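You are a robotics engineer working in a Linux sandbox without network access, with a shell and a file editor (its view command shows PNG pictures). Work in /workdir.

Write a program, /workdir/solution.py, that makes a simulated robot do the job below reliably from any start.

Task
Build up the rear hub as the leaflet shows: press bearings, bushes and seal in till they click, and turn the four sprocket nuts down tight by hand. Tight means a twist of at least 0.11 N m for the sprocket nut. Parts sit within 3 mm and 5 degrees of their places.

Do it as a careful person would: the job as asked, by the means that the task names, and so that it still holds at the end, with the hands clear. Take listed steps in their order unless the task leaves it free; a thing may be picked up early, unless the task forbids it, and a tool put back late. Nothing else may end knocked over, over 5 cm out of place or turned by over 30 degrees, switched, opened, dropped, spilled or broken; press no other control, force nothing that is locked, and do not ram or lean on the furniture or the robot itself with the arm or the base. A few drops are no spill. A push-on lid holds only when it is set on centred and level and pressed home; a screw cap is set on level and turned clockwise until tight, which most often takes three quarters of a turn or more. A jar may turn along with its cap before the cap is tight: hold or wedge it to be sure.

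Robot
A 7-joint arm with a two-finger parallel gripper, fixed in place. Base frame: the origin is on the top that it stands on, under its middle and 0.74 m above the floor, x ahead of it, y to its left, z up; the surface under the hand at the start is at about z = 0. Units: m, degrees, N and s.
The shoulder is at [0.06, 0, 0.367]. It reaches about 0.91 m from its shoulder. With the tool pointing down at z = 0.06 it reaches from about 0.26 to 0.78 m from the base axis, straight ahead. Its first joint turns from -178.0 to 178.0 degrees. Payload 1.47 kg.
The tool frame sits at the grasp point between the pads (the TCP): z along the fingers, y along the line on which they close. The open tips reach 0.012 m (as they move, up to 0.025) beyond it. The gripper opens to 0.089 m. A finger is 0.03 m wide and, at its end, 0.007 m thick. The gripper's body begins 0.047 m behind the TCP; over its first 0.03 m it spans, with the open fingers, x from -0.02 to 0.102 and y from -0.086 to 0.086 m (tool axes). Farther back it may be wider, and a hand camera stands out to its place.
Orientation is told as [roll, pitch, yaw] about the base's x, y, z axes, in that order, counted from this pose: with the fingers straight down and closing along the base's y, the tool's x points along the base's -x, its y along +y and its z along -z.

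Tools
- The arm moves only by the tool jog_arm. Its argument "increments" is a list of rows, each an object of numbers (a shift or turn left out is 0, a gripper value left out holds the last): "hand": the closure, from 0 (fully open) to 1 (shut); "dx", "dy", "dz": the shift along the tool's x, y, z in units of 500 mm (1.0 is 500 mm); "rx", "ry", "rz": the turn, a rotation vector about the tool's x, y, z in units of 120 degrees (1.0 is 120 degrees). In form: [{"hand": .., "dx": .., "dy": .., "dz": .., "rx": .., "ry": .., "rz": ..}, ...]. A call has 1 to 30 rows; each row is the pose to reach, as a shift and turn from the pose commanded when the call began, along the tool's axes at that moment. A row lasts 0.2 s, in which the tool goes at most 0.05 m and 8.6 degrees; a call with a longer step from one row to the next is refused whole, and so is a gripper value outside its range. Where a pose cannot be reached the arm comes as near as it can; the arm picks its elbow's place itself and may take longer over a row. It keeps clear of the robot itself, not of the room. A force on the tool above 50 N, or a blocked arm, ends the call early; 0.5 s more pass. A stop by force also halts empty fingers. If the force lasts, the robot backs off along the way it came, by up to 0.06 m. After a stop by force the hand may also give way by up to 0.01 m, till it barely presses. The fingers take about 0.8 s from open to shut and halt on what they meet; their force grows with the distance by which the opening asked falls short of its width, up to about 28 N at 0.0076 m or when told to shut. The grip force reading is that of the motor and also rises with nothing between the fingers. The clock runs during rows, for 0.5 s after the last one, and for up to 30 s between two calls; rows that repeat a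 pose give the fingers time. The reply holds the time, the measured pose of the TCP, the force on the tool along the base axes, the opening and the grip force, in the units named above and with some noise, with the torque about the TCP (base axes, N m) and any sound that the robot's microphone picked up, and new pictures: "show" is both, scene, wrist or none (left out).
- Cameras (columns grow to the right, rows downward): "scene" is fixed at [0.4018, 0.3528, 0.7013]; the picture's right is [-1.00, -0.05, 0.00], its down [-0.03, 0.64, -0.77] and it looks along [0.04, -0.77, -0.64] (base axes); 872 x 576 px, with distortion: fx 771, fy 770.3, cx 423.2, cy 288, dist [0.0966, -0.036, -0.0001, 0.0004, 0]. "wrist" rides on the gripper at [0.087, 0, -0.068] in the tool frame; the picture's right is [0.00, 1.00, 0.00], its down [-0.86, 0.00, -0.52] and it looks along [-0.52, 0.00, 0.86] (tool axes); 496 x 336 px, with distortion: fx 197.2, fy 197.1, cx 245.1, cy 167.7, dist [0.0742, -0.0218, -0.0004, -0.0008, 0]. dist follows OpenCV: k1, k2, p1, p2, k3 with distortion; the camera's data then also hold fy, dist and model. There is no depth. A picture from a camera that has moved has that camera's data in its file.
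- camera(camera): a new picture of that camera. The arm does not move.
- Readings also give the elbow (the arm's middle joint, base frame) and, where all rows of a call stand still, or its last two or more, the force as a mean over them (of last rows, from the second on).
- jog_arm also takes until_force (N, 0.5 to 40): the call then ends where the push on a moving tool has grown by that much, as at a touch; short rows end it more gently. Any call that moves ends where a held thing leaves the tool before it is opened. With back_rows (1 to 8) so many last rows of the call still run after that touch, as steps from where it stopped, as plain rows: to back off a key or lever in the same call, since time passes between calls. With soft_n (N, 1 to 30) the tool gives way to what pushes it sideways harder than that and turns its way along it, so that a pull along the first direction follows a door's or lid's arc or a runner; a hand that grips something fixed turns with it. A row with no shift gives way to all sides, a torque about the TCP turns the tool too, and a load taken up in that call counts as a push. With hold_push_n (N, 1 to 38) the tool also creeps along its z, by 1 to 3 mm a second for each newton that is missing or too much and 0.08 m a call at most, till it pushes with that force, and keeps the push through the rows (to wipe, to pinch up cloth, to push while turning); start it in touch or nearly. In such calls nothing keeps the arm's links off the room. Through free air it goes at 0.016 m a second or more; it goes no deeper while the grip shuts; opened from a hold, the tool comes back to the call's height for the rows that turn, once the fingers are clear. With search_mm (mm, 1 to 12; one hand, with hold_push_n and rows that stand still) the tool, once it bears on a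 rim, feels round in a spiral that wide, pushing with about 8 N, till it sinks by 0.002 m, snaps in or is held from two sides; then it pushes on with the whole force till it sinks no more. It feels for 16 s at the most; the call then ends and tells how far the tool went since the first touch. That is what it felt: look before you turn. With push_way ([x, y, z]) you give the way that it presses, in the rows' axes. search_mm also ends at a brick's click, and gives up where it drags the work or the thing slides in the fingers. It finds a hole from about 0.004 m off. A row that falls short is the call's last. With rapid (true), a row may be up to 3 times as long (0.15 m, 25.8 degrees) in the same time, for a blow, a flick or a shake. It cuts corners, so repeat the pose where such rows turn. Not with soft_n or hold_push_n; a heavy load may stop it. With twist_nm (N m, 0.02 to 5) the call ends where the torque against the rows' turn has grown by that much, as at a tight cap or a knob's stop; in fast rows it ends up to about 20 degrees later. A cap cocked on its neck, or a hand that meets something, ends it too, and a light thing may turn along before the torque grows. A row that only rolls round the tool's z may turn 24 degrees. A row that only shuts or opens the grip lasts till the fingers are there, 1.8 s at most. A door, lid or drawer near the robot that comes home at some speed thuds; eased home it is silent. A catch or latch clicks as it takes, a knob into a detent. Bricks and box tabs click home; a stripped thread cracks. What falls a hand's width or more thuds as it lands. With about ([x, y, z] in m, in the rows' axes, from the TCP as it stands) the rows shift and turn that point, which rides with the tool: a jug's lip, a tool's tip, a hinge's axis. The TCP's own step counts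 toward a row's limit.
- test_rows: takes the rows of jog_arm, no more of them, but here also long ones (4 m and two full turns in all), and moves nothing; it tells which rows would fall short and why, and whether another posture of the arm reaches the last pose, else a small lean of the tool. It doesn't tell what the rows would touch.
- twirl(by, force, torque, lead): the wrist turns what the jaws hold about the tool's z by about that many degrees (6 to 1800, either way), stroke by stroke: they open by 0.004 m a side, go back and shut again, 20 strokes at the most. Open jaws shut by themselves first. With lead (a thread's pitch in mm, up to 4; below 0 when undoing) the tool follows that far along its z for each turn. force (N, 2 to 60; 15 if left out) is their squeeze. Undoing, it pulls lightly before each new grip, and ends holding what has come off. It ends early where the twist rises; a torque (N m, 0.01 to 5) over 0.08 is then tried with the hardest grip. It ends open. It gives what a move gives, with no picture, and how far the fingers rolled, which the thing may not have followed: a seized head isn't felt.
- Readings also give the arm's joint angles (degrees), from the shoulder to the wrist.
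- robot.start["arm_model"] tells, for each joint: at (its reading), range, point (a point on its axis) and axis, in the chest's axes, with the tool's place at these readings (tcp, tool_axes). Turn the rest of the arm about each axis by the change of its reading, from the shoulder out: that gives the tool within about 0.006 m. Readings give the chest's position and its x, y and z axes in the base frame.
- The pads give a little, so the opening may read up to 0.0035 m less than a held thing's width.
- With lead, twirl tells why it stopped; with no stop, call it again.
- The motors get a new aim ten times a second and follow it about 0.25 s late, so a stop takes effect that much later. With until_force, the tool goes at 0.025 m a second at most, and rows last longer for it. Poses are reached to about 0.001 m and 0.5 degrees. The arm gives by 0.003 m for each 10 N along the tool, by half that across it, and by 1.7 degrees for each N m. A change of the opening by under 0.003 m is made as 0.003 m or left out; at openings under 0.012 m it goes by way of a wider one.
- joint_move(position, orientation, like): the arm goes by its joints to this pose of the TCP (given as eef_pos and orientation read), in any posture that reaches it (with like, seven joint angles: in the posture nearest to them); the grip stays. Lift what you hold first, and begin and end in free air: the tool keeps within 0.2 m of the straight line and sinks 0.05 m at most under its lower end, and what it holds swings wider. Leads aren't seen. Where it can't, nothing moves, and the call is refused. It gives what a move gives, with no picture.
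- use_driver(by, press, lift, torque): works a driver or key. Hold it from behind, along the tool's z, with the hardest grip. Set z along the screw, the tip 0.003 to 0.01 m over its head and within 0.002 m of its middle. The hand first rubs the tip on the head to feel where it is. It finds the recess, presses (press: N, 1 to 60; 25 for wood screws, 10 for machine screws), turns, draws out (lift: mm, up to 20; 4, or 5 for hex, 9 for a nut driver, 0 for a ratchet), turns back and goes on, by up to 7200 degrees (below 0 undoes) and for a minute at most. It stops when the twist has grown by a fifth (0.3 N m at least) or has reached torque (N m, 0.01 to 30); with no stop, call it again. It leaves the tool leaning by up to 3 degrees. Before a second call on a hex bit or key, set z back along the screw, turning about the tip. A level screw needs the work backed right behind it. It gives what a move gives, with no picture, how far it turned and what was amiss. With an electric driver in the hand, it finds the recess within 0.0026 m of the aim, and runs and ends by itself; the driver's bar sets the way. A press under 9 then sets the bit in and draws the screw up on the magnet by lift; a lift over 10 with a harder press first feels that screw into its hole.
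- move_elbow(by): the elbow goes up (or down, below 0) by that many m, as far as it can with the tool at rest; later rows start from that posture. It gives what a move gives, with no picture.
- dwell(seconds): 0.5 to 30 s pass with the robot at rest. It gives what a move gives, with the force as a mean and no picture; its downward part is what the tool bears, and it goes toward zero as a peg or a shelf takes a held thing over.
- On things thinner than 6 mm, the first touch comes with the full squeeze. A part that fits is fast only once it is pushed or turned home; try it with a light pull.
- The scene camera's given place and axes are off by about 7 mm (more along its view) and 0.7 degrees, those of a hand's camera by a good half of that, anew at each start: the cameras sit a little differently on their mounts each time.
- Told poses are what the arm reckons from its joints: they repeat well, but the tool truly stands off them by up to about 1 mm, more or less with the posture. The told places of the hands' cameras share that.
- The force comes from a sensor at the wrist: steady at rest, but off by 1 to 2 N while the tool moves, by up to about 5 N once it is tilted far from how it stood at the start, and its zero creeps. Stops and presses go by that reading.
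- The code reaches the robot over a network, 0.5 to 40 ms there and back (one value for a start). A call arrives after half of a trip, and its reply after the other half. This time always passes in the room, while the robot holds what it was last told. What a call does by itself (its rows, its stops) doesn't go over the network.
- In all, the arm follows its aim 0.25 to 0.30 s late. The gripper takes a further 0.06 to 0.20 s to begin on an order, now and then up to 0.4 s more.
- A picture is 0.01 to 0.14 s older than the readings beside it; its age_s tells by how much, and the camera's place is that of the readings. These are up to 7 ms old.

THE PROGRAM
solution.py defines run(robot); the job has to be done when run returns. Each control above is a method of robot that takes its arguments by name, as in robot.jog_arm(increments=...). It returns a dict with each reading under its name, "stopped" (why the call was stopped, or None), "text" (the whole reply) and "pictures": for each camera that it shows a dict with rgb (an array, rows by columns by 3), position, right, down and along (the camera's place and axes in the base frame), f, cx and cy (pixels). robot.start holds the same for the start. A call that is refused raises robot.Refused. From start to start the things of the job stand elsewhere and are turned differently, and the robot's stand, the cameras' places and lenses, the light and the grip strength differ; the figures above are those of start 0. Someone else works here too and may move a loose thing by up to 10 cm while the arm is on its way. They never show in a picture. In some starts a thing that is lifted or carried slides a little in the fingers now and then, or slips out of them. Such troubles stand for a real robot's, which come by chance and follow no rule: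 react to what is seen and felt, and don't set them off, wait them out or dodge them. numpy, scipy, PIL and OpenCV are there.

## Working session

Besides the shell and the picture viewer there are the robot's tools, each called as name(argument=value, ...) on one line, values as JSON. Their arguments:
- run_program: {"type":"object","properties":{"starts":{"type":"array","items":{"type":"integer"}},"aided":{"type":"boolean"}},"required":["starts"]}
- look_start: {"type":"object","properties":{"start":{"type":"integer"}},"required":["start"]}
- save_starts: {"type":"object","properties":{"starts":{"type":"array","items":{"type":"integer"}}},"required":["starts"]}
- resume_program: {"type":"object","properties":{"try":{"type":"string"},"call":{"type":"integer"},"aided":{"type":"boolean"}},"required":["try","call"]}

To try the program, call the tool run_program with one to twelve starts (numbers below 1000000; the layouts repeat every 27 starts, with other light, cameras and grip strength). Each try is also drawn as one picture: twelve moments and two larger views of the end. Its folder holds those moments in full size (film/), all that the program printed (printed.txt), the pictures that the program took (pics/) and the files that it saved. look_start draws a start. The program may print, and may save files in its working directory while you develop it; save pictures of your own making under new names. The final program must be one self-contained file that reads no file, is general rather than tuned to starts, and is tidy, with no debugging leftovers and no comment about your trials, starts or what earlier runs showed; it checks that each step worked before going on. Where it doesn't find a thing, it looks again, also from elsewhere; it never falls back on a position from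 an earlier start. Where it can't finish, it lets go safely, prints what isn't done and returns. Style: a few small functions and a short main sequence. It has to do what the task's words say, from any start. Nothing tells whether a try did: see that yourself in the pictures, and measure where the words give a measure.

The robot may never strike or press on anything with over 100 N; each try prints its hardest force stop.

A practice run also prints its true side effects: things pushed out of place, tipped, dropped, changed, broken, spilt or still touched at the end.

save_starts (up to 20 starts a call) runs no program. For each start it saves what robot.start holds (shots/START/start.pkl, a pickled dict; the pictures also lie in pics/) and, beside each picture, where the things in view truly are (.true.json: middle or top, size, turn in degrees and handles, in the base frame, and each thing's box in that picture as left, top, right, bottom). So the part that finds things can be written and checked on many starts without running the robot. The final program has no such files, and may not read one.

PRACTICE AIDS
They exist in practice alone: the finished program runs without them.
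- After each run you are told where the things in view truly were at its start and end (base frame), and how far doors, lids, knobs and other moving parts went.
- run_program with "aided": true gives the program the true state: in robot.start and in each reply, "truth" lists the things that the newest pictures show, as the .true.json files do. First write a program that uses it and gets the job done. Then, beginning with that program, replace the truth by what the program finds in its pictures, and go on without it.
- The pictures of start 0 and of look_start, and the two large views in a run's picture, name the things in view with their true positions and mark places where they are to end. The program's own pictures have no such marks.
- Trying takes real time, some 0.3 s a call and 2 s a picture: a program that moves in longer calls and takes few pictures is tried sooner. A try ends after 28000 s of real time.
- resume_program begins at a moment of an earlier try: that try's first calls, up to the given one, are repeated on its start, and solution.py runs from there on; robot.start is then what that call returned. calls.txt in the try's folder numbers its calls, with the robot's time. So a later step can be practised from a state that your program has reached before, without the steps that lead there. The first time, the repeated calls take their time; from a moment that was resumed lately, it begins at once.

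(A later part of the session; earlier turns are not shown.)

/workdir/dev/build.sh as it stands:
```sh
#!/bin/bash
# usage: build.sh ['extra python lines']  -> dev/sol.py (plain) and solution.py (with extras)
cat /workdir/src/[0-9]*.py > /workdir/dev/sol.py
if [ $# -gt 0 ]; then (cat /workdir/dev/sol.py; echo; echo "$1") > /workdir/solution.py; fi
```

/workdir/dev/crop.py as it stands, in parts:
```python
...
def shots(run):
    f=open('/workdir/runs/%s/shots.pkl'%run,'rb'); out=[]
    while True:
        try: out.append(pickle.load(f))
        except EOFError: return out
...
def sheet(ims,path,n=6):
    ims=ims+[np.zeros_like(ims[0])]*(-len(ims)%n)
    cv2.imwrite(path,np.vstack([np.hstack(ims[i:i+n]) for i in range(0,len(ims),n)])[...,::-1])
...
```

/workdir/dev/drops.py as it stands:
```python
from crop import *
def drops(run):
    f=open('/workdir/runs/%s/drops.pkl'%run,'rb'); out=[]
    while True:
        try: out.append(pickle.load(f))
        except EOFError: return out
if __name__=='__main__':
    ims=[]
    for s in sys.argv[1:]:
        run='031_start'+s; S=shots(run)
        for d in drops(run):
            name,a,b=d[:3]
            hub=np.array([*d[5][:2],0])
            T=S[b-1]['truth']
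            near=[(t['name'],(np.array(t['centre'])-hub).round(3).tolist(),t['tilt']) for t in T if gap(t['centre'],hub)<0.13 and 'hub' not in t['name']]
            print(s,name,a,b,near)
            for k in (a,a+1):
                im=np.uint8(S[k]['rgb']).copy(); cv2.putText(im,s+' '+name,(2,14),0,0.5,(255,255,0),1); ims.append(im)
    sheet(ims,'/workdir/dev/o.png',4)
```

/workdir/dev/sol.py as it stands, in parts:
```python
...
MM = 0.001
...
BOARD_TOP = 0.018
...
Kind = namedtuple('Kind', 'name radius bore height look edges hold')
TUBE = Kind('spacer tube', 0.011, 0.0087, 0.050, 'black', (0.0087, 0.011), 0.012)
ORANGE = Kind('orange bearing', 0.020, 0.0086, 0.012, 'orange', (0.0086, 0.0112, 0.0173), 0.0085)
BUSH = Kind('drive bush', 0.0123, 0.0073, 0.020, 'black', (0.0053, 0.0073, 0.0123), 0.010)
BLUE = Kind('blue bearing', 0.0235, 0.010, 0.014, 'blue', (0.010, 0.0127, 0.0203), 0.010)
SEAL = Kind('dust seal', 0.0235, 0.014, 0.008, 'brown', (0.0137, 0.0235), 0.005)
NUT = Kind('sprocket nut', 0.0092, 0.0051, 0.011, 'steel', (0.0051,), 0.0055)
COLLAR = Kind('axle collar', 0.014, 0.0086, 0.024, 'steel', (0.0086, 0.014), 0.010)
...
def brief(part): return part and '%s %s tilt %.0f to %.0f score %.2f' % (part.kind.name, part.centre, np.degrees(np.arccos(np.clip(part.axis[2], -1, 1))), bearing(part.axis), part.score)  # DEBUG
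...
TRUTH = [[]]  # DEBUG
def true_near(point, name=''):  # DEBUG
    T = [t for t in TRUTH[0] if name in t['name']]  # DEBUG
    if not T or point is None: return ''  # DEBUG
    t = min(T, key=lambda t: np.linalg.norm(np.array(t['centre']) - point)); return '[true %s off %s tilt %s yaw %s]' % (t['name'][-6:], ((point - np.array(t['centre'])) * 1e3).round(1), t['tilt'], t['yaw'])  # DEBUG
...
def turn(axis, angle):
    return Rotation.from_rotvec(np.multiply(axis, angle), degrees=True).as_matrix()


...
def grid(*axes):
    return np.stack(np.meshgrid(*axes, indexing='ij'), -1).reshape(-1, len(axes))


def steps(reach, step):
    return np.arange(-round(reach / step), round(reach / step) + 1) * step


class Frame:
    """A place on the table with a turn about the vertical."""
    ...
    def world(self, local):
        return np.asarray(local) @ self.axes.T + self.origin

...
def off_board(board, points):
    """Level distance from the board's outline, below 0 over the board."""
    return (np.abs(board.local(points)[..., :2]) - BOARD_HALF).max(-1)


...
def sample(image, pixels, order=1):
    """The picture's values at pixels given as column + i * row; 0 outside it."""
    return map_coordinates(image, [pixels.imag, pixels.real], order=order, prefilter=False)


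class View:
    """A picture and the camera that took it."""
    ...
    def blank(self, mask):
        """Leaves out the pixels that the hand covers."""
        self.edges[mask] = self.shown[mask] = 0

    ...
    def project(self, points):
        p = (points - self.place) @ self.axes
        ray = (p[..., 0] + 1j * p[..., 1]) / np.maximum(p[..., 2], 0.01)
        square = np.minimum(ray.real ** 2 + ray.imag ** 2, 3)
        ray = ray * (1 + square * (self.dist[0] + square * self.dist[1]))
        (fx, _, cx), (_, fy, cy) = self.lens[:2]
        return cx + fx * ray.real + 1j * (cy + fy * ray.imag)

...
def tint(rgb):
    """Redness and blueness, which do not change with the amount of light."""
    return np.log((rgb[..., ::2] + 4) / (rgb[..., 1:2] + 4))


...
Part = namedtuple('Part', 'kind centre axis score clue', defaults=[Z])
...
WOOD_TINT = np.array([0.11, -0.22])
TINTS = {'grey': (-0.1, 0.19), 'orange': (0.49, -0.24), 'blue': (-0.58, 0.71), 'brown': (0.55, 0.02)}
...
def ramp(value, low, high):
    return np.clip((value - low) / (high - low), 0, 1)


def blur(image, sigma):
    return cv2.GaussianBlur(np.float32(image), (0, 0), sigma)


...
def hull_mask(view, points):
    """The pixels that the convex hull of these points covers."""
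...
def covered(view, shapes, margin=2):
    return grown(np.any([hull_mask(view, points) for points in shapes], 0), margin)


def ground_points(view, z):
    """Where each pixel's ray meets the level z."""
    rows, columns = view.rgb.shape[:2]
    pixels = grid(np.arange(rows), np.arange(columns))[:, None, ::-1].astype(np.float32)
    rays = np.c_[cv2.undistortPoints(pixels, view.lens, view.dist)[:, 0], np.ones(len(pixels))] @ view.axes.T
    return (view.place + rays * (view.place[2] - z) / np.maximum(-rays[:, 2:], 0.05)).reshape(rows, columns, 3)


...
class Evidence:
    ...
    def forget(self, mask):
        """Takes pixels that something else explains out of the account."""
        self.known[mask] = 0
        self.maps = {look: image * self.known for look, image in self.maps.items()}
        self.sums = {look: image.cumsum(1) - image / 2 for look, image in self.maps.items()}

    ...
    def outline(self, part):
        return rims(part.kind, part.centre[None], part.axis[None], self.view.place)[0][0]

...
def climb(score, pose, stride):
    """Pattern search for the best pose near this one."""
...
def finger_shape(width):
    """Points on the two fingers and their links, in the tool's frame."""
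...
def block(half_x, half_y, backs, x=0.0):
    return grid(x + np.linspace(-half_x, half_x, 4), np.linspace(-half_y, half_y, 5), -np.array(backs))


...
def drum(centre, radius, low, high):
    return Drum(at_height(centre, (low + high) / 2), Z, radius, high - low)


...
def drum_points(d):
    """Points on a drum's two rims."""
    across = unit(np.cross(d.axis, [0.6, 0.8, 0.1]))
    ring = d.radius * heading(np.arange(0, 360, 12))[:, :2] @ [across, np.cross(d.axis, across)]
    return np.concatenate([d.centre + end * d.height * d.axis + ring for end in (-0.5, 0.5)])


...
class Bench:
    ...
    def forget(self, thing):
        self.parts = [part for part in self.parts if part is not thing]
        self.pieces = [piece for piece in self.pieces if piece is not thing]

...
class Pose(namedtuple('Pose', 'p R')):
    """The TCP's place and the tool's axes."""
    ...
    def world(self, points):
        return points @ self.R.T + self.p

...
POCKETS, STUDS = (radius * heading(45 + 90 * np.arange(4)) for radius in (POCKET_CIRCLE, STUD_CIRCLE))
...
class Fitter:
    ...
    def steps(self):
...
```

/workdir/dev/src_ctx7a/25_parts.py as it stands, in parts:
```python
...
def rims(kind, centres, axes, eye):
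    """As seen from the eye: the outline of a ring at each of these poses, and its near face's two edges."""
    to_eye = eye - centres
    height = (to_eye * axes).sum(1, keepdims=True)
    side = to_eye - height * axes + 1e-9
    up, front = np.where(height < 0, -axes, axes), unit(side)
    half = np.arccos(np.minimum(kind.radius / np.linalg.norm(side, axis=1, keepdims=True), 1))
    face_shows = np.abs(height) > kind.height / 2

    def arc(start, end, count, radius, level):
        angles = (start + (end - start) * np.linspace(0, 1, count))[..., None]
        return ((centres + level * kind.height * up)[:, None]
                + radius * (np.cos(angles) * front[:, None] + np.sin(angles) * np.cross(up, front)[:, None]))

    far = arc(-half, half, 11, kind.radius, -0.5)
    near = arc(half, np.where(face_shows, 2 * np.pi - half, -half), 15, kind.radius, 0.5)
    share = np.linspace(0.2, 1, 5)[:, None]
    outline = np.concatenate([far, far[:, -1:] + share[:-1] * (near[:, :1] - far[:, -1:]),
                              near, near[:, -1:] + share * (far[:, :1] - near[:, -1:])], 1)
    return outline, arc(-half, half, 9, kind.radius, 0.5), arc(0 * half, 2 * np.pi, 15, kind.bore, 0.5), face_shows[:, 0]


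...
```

View /workdir/dev/o.png

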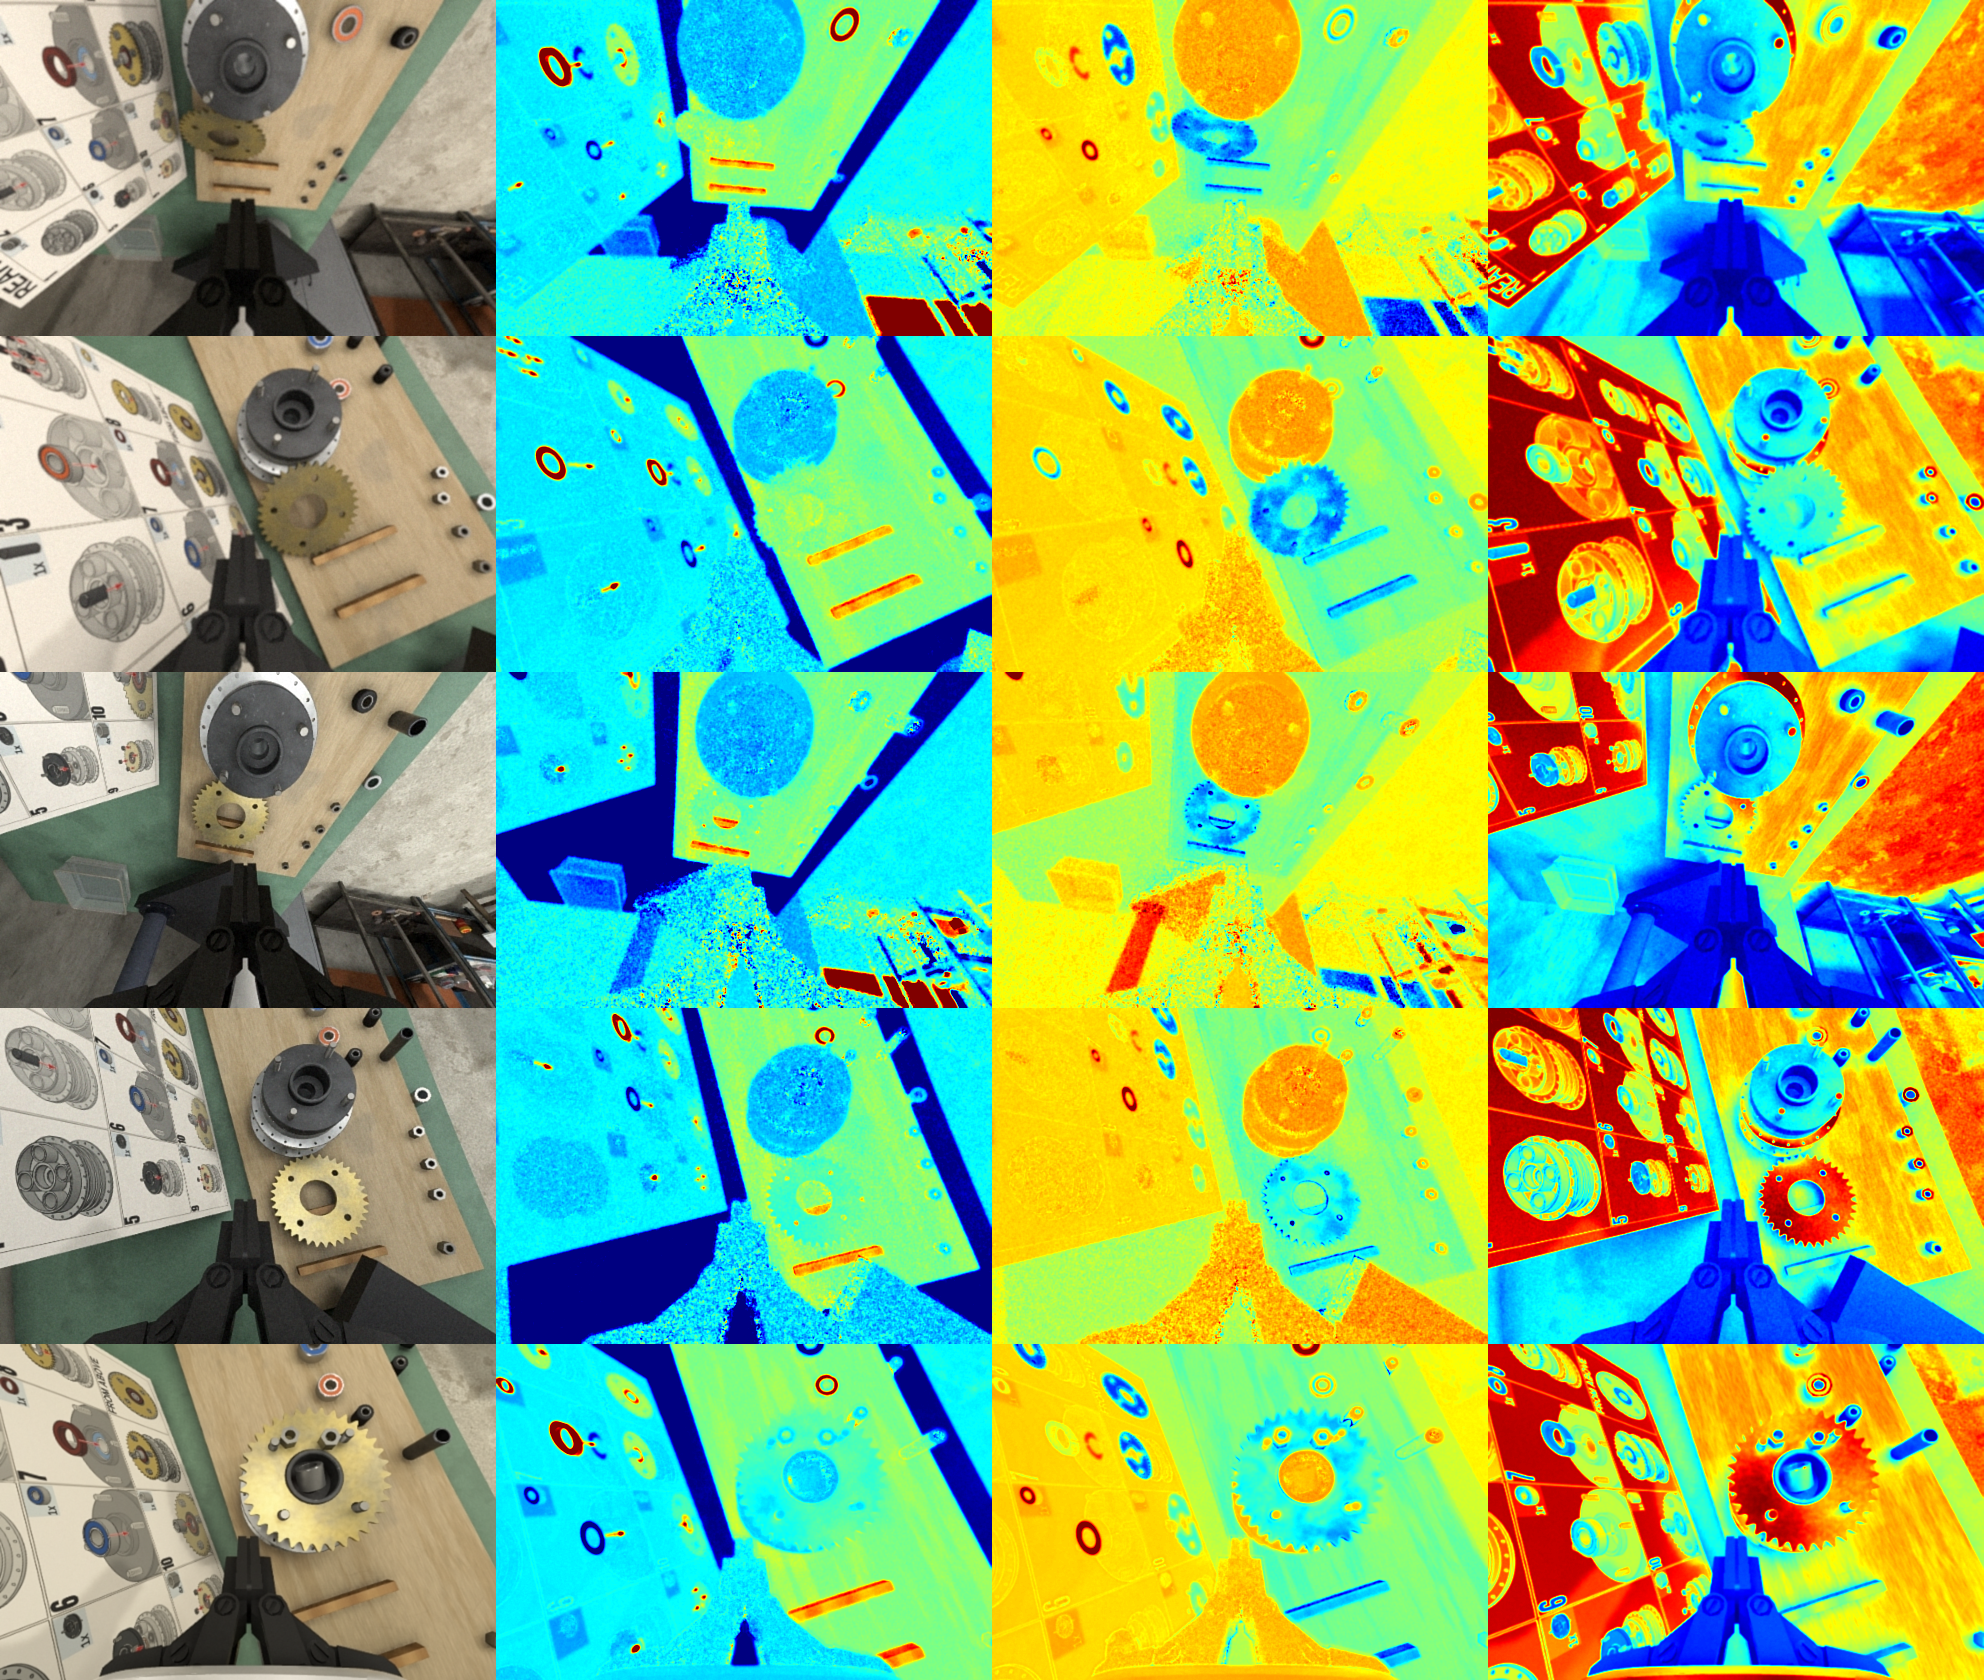

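```bash
cd /workdir/dev; cat > t_free.py <<'EOF'
from drops import *
import time, sol
SPROCKET = Kind('sprocket', 0.0715, 0.0297, 0.006, 'gold', (), 0.0055)
CARRIER = Kind('carrier', 0.064, 0.0239, 0.012, 'iron', (), 0.0055)
def plain_maps(view, board):
    rgb = blur(view.rgb, 0.6)
    tints, light = tint(rgb), rgb.mean(2)
    wood = (off_board(board, ground_points(view, BOARD_TOP)) < 0) & (np.linalg.norm(tints - WOOD_TINT, axis=2) < 0.15)
    tints, light = tints - np.median(tints[wood], 0), light / np.median(light[wood])
    like = {look: ramp(np.linalg.norm(tints - tone, axis=2), 0.4, 0.25) for look, tone in TINTS.items()}
    red, blue = np.moveaxis(tints, 2, 0)
    like['gold'] = ramp(red + blue, -0.04, -0.12) * ramp(red, -0.2, -0.14) * ramp(red, 0.2, 0.1)
    like['iron'] = ramp(blue, 0.06, 0.14) * ramp(light, 0.85, 0.65)
    like['black'] = ramp(light, 0.45, 0.3)
    like['steel'] = ramp(red + blue, -0.08, 0) * ramp(light, 1.3, 1)
    return {look: np.float32(2 * share - 1) for look, share in like.items()}
class Ev(Evidence):
    def __init__(self, view, board, hidden):
        self.view, self.board = view, board
        self.maps, self.known = plain_maps(view, board), np.ones(hidden.shape, np.float32)
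        self.forget(hidden)
def leaning(poses):
    return poses[:, :3], turn(poses[:, 3:] @ [X, Y], 1) @ Z
def fit_freely(evidence, kind, spots):
    def score(poses):
        return np.mean([e.support(kind, *leaning(poses)) for e in evidence], 0)
    strength = 0
    for e in evidence:
        size = kind.radius * e.view.lens[0, 0] / np.linalg.norm(spots.mean(0) - e.view.place)
        strength = strength + sample(blur(np.maximum(e.maps[kind.look], 0), 0.7 * size), e.view.project(spots))
    leans = grid(steps(90, 22.5), steps(90, 22.5)); leans = leans[np.linalg.norm(leans, axis=1) < 100]
    fits = []
    for _ in range(3):
        spot = spots[strength.argmax()]
        strength[np.linalg.norm(spots - spot, axis=1) < 1.2 * kind.radius] = 0
        places = spot + grid(*[steps(0.3, 0.3) * kind.radius] * 3)
        poses = np.array([[*p, *l] for p, l in product(places, leans)])
        fits.append(climb(score, poses[score(poses).argmax()], [kind.radius / 6] * 3 + [10, 10]))
    support, pose = max(fits, key=lambda fit: fit[0])
    centres, axes = leaning(pose[None])
    return Part(kind, centres[0], axes[0], support / (4 * kind.radius ** 2 / MM ** 2))
def view_of(s, mount):
    view = View(s, mount); pose = Pose(s['p'], s['R'])
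    shapes = [finger[i:i + 30] for finger in finger_shape(s['width']) for i in range(0, len(finger) - 15, 15)] + [block(0.03, 0.045, [0.045, 0.06])]
    view.blank(covered(view, [pose.world(shape) for shape in shapes])); return view
NAMES={'spacer tube':(TUBE,'spacer'),'orange bearing':(ORANGE,'orange'),'drive bush':(BUSH,'bush'),'blue bearing':(BLUE,'blue'),'dust seal':(SEAL,'seal'),'sprocket nut':(NUT,'nut'),'axle collar':(COLLAR,'collar'),'carrier':(CARRIER,'sprocket carrier'),'sprocket':(SPROCKET,'gold')}
if __name__=='__main__':
  ims=[]
  for st in sys.argv[1:]:
    run='031_start'+st; S=shots(run); seen=[]
    for d in drops(run):
        name,a,b,mount,board,hub=d[:6]; board,hub=Frame(*board),Frame(*hub); kind,tn=NAMES[name]
        views=[view_of(s,mount) for s in S[a:b]]
        ev=[Ev(v,board,v.shown==0) for v in views]
        big=kind.radius>0.05
        if kind.look=='steel':
            for e in ev: e.forget(~hull_mask(e.view,drum_points(drum(hub.origin,0.066,0.115,0.135)))|covered(e.view,[drum_points(drum(hub.origin,0.0295,0.115,0.12))]+[drum_points(drum(hub.world(p),0.004,0.115,0.128)) for p in STUDS],1))
        for e in ev:
            if seen: e.forget(covered(e.view,[e.outline(p) for p in seen],1))
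        spots=hub.world(grid(steps(.25,.01),steps(.25,.01),np.arange(.02,.15,.01))) if big else hub.world(grid(steps(.075,.003),steps(.075,.003),np.arange(.083,.135,.003)))
        t0=time.time(); part=fit_freely(ev,kind,spots); seen.append(part)
        TRUTH[0]=[t for s in S[a:b] for t in s['truth']]
        print(st,brief(part),true_near(part.centre,tn),'%.1fs'%(time.time()-t0))
        for e in ev[:4]:
            v=e.view; c=v.project(part.centre); n=160 if big else 80; k=240/n
            im=cv2.resize(cv2.getRectSubPix(np.uint8(v.rgb),(n,n),(c.real,c.imag)),(240,240),interpolation=cv2.INTER_CUBIC)
            o=(v.project(e.outline(part))-c)*k+120+120j; cv2.polylines(im,[np.int32(np.c_[o.real,o.imag])],True,(0,255,0)); ims.append(im)
  sheet(ims,'/workdir/dev/o.png',8)
EOF
python t_free.py 57 75 64 69 79 68 59 61 80 76
```

```text
57 carrier [ 0.4476 -0.1069  0.0555] tilt 34 to -164 score 0.58 [true arrier off [ 1.6  0.1 -6.5] tilt 36 yaw 179.0] 1.6s
75 carrier [ 0.4164 -0.0932 -0.0109] tilt 71 to -65 score 0.78 [true arrier off [  9.4  40.8 -72.9] tilt 36 yaw 180.0] 1.5s
64 carrier [ 0.5122 -0.3256  0.0337] tilt 1 to 45 score 0.82 [true arrier off [ 1.2 -1.6 -9.3] tilt 0 yaw -45.0] 1.5s
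69 sprocket [ 0.3696 -0.1917  0.0455] tilt 21 to 119 score 0.55 [true rocket off [ 0.6  1.3 -7.5] tilt 26 yaw -24.0] 1.5s
79 sprocket [0.1819 0.2959 0.0371] tilt 30 to -12 score 1.35 [true rocket off [-0.1  1.9  5.1] tilt 9 yaw 39.0] 1.7s
68 blue bearing [0.5473 0.0091 0.1208] tilt 132 to 117 score 0.06 [true earing off [ 0.3 -2.9  0.8] tilt 16 yaw 13.0] 1.3s
68 dust seal [0.5067 0.0768 0.1166] tilt 17 to 132 score 0.73 [true t seal off [-0.3 -0.2 -1.4] tilt 20 yaw 11.0] 1.4s
59 spacer tube [0.6393 0.1643 0.1287] tilt 47 to -162 score -0.19 [true r tube off [278.3 173.3  99.7] tilt 90 yaw -158.0] 1.1s
59 orange bearing [0.5904 0.0687 0.0977] tilt 3 to -79 score 0.06 [true earing off [ 1.4 -0.3 -1.3] tilt 0 yaw 15.0] 1.3s
59 drive bush [0.5465 0.1016 0.088 ] tilt 91 to -9 score 1.23 [true e bush off [ 0.5 -0.4 -1. ] tilt 89 yaw 75.0] 1.3s
59 drive bush [0.5618 0.0818 0.1045] tilt 92 to 164 score 0.87 [true e bush off [ 0.8 -0.2 -0.5] tilt 89 yaw -109.0] 1.3s
59 drive bush [0.5479 0.1437 0.0877] tilt 91 to 33 score 1.06 [true e bush off [-0.1 -0.3  0.7] tilt 90 yaw -52.0] 1.4s
61 spacer tube [ 0.454  -0.3104  0.0841] tilt 5 to 180 score 0.09 [true r tube off [  5.    4.6 -14.9] tilt 59 yaw 169.0] 1.3s
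61 orange bearing [ 0.4058 -0.3108  0.0976] tilt 2 to 0 score 0.10 [true earing off [-0.2 -0.8 -1.4] tilt 0 yaw -31.0] 1.5s
61 drive bush [ 0.3749 -0.3544  0.1022] tilt 1 to 0 score 0.96 [true e bush off [ 0.9 -1.4 -0.8] tilt 0 yaw 24.0] 1.2s
61 drive bush [ 0.4128 -0.3741  0.1025] tilt 1 to 180 score 1.07 [true e bush off [ 0.8 -1.1 -0.5] tilt 0 yaw -43.0] 1.3s
61 drive bush [ 0.4058 -0.3258  0.115 ] tilt 77 to -137 score 0.18 [true e bush off [-0.2 -0.8  0. ] tilt 0 yaw -29.0] 1.3s
80 sprocket nut [0.6225 0.0097 0.1216] tilt 89 to 169 score 0.58 [true et nut off [ 0.5 -0.3 -0.4] tilt 90 yaw -104.0] 1.2s
80 sprocket nut [0.6414 0.0586 0.1192] tilt 5 to -90 score 0.88 [true et nut off [ 0.4 -0.4  0.2] tilt 180 yaw -34.0] 1.0s
80 axle collar [ 0.6634 -0.0262  0.1142] tilt 53 to -169 score 0.15 [true collar off [123.4  41.8  82.2] tilt 90 yaw -25.0] 1.8s
80 sprocket nut [0.6063 0.0758 0.1195] tilt 2 to 180 score 0.77 [true et nut off [ 1.3 -1.2  0.5] tilt 180 yaw 124.0] 1.2s
76 sprocket nut [ 0.4537 -0.3163  0.1105] tilt 51 to -101 score 0.20 [true et nut off [ 24.7 -82.3  74.5] tilt 180 yaw -164.0] 2.1s
76 sprocket nut [ 0.4338 -0.2734  0.1185] tilt 4 to -45 score 0.66 [true et nut off [-0.2  0.6 -0.5] tilt 0 yaw -3.0] 1.1s
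76 axle collar [ 0.3488 -0.2606  0.1198] tilt 121 to 20 score 0.09 [true collar off [-83.2 -25.6  13.8] tilt 58 yaw -160.0] 1.8s
76 sprocket nut [ 0.4706 -0.2576  0.1189] tilt 0 to 0 score 0.85 [true et nut off [-0.4  0.4 -0.1] tilt 0 yaw 130.0] 1.1s
```

View /workdir/dev/o.png

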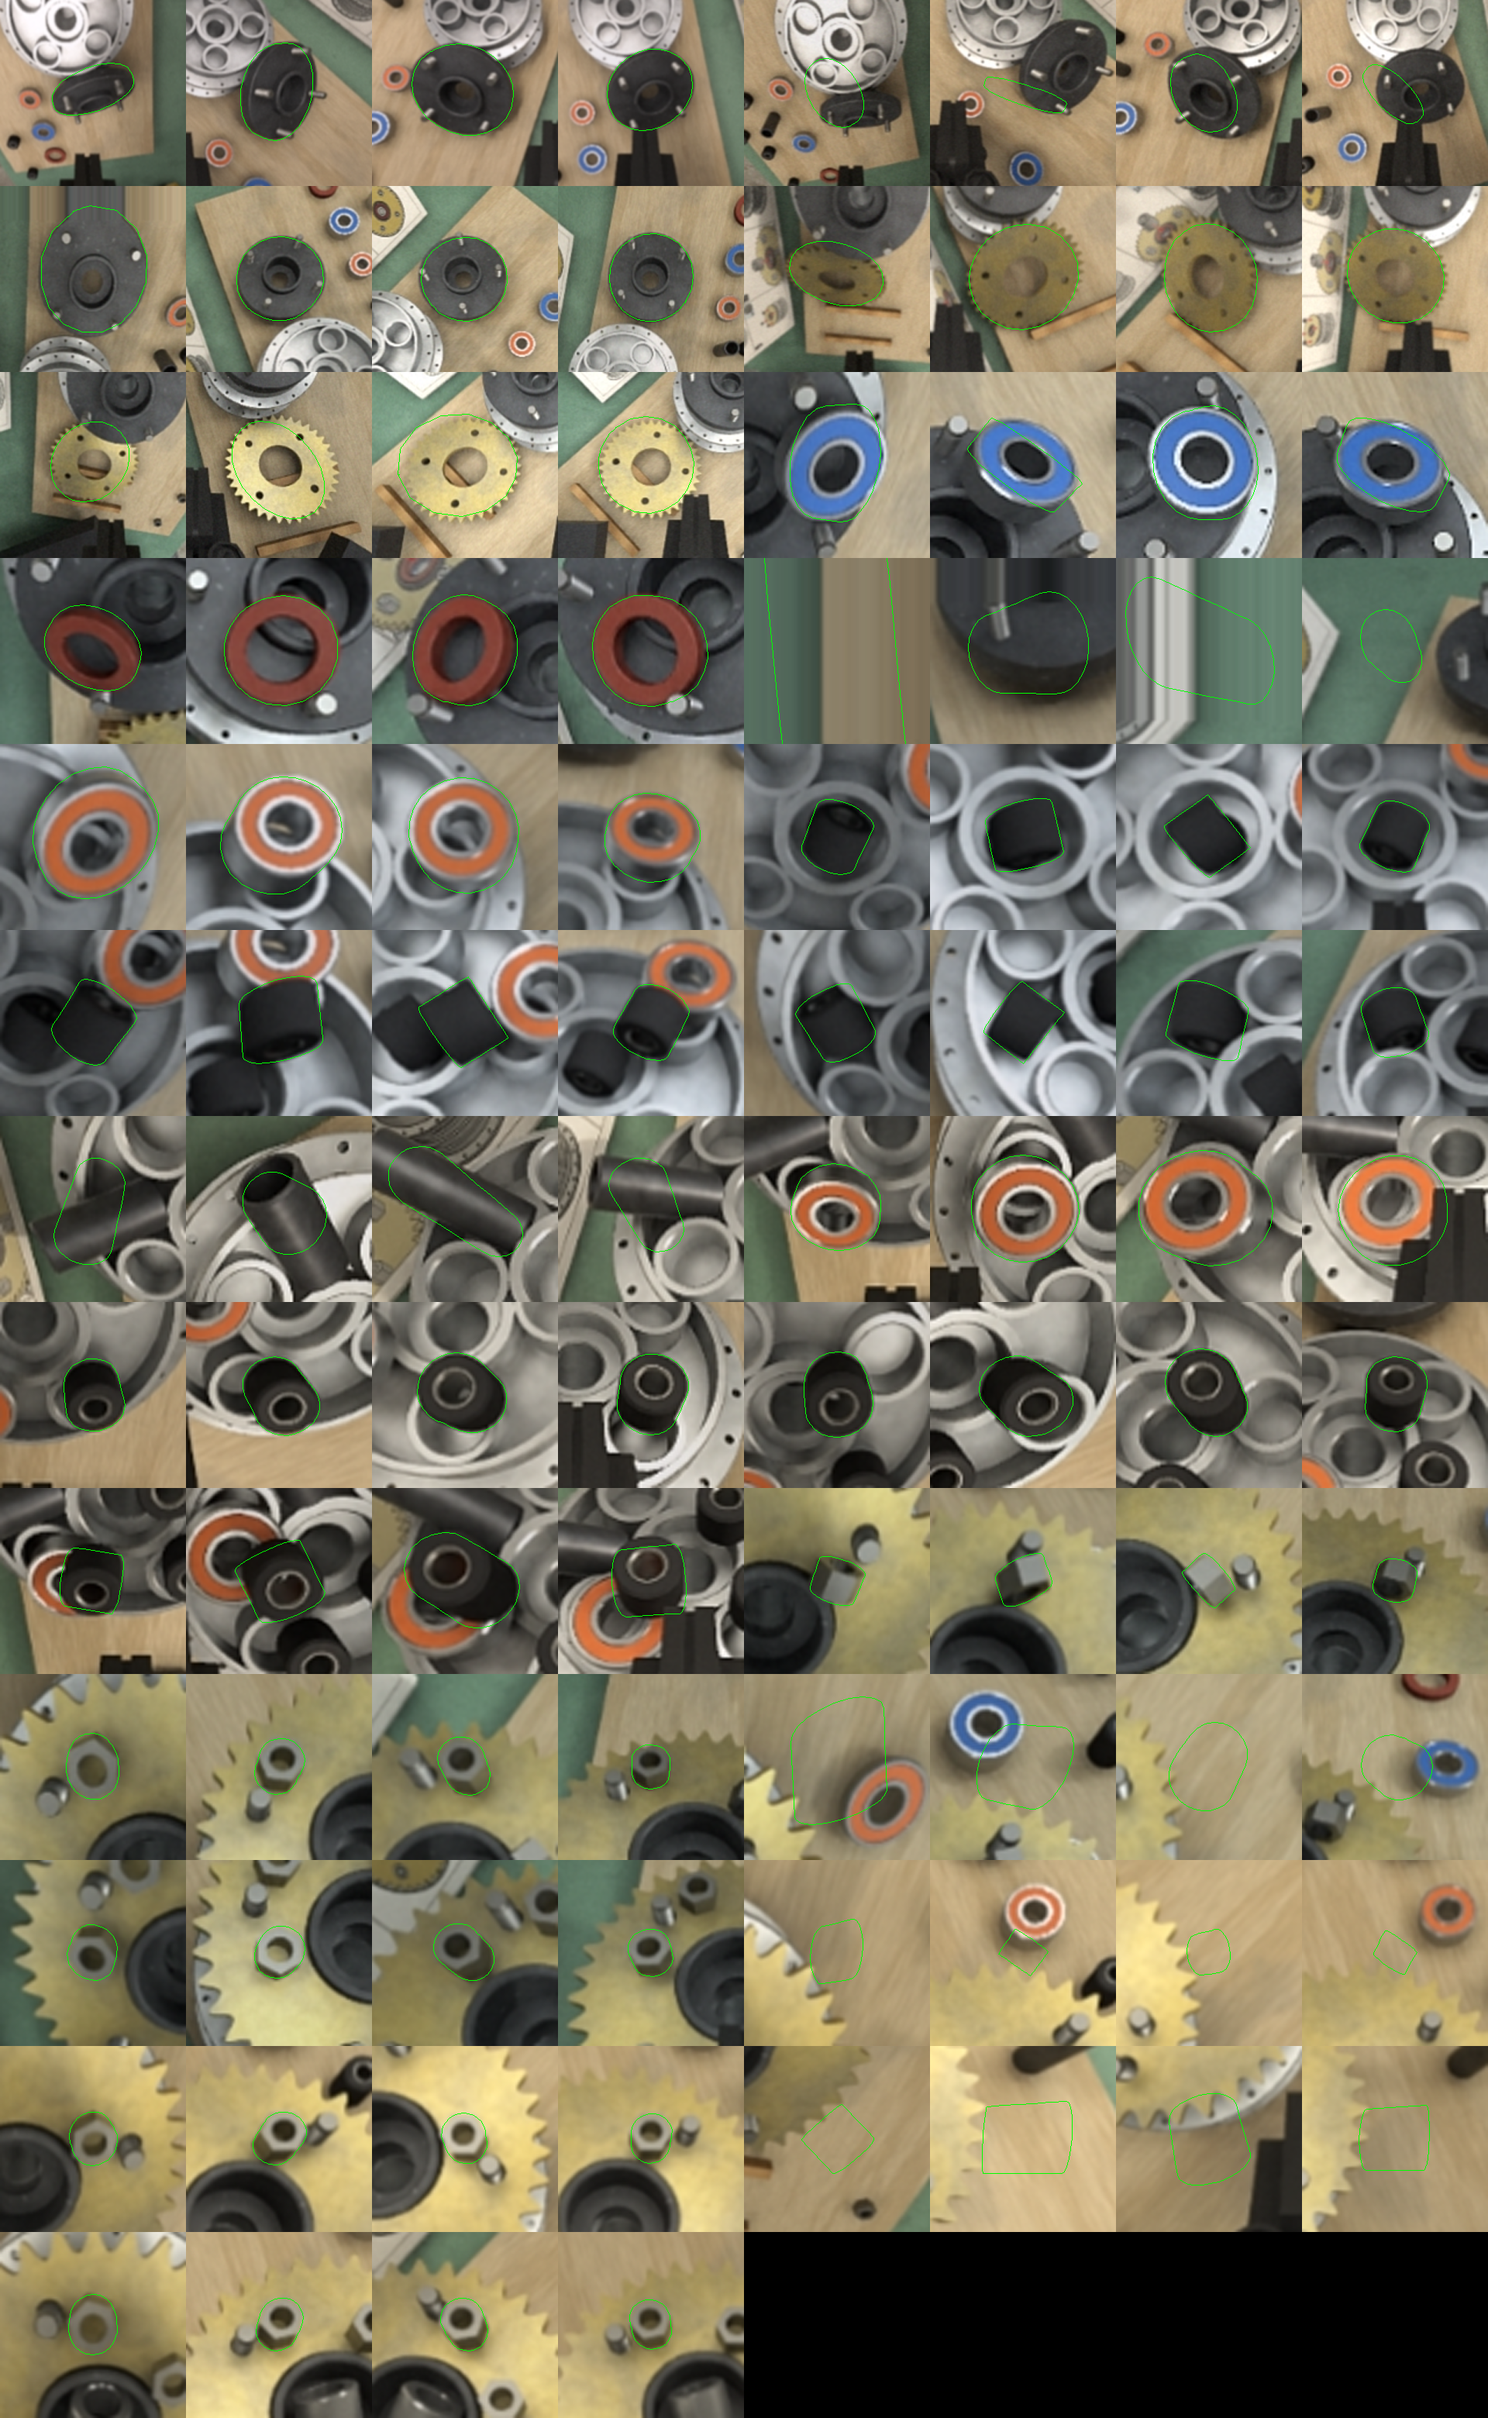

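```bash
cd /workdir/dev; python - <<'EOF'
import re
s=open('/workdir/src/25_parts.py').read()
s=s.replace("""    face_shows = np.abs(height) > kind.height / 2

    def arc(start, end, count, radius, level):
        angles = (start + (end - start) * np.linspace(0, 1, count))[..., None]""","""    face_shows = np.abs(height) > kind.height / 2

    def arc(start, end, count, radius, level):
        angles = (start + (end - start) * np.linspace(0, 1, count * (4 if kind.radius > 0.05 else 1)))[..., None]""")
open('/workdir/src/25_parts.py','w').write(s)
s=open('t_free.py').read()
s=s.replace("""    like['black'] = ramp(light, 0.45, 0.3)
""","""    for look in ('orange','blue'): like[look]=np.maximum(like[look],0.5*ramp(blue,0.03,0.1))
    like['black'] = ramp(light, 0.6, 0.3)
""")
s=s.replace("sheet(ims,'/workdir/dev/o.png',8)","sheet(ims,'/workdir/dev/o.png',8)")
open('t_free.py','w').write(s)
EOF
./build.sh; python t_free.py 57 75 64 69 79 68 61
```

```text
57 carrier [ 0.4584 -0.1041  0.0363] tilt 34 to 23 score 0.80 [true arrier off [ 12.4   2.9 -25.7] tilt 36 yaw 179.0] 5.7s
75 carrier [ 0.4211 -0.1055 -0.0109] tilt 49 to -62 score 0.73 [true arrier off [ 14.1  28.5 -72.9] tilt 36 yaw 180.0] 4.7s
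64 carrier [ 0.5112 -0.3236  0.037 ] tilt 1 to -18 score 0.80 [true arrier off [ 0.2  0.4 -6. ] tilt 0 yaw -45.0] 4.5s
69 sprocket [ 0.3693 -0.1912  0.0481] tilt 25 to 125 score 0.53 [true rocket off [ 0.3  1.8 -4.9] tilt 26 yaw -24.0] 4.9s
79 sprocket [0.169  0.273  0.0013] tilt 55 to 99 score 1.28 [true rocket off [-13.  -21.  -30.7] tilt 9 yaw 39.0] 5.7s
68 blue bearing [0.5463 0.0118 0.118 ] tilt 16 to -50 score 0.52 [true earing off [-0.7 -0.2 -2. ] tilt 16 yaw 13.0] 1.5s
68 dust seal [0.5067 0.0768 0.1166] tilt 17 to 132 score 0.73 [true t seal off [-0.3 -0.2 -1.4] tilt 20 yaw 11.0] 1.5s
61 spacer tube [ 0.4579 -0.3089  0.0831] tilt 56 to 53 score 0.69 [true r tube off [  8.9   6.1 -15.9] tilt 59 yaw 169.0] 1.3s
61 orange bearing [ 0.407  -0.3114  0.0982] tilt 10 to 145 score 0.46 [true earing off [ 1.  -1.4 -0.8] tilt 0 yaw -31.0] 1.5s
61 drive bush [ 0.3752 -0.3544  0.1021] tilt 1 to 90 score 1.16 [true e bush off [ 1.2 -1.4 -0.9] tilt 0 yaw 24.0] 1.2s
61 drive bush [ 0.4129 -0.3744  0.1026] tilt 1 to 180 score 1.27 [true e bush off [ 0.9 -1.4 -0.4] tilt 0 yaw -43.0] 1.3s
61 drive bush [ 0.4067 -0.3263  0.1147] tilt 0 to 0 score 0.33 [true e bush off [ 0.7 -1.3 -0.3] tilt 0 yaw -29.0] 1.5s
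```

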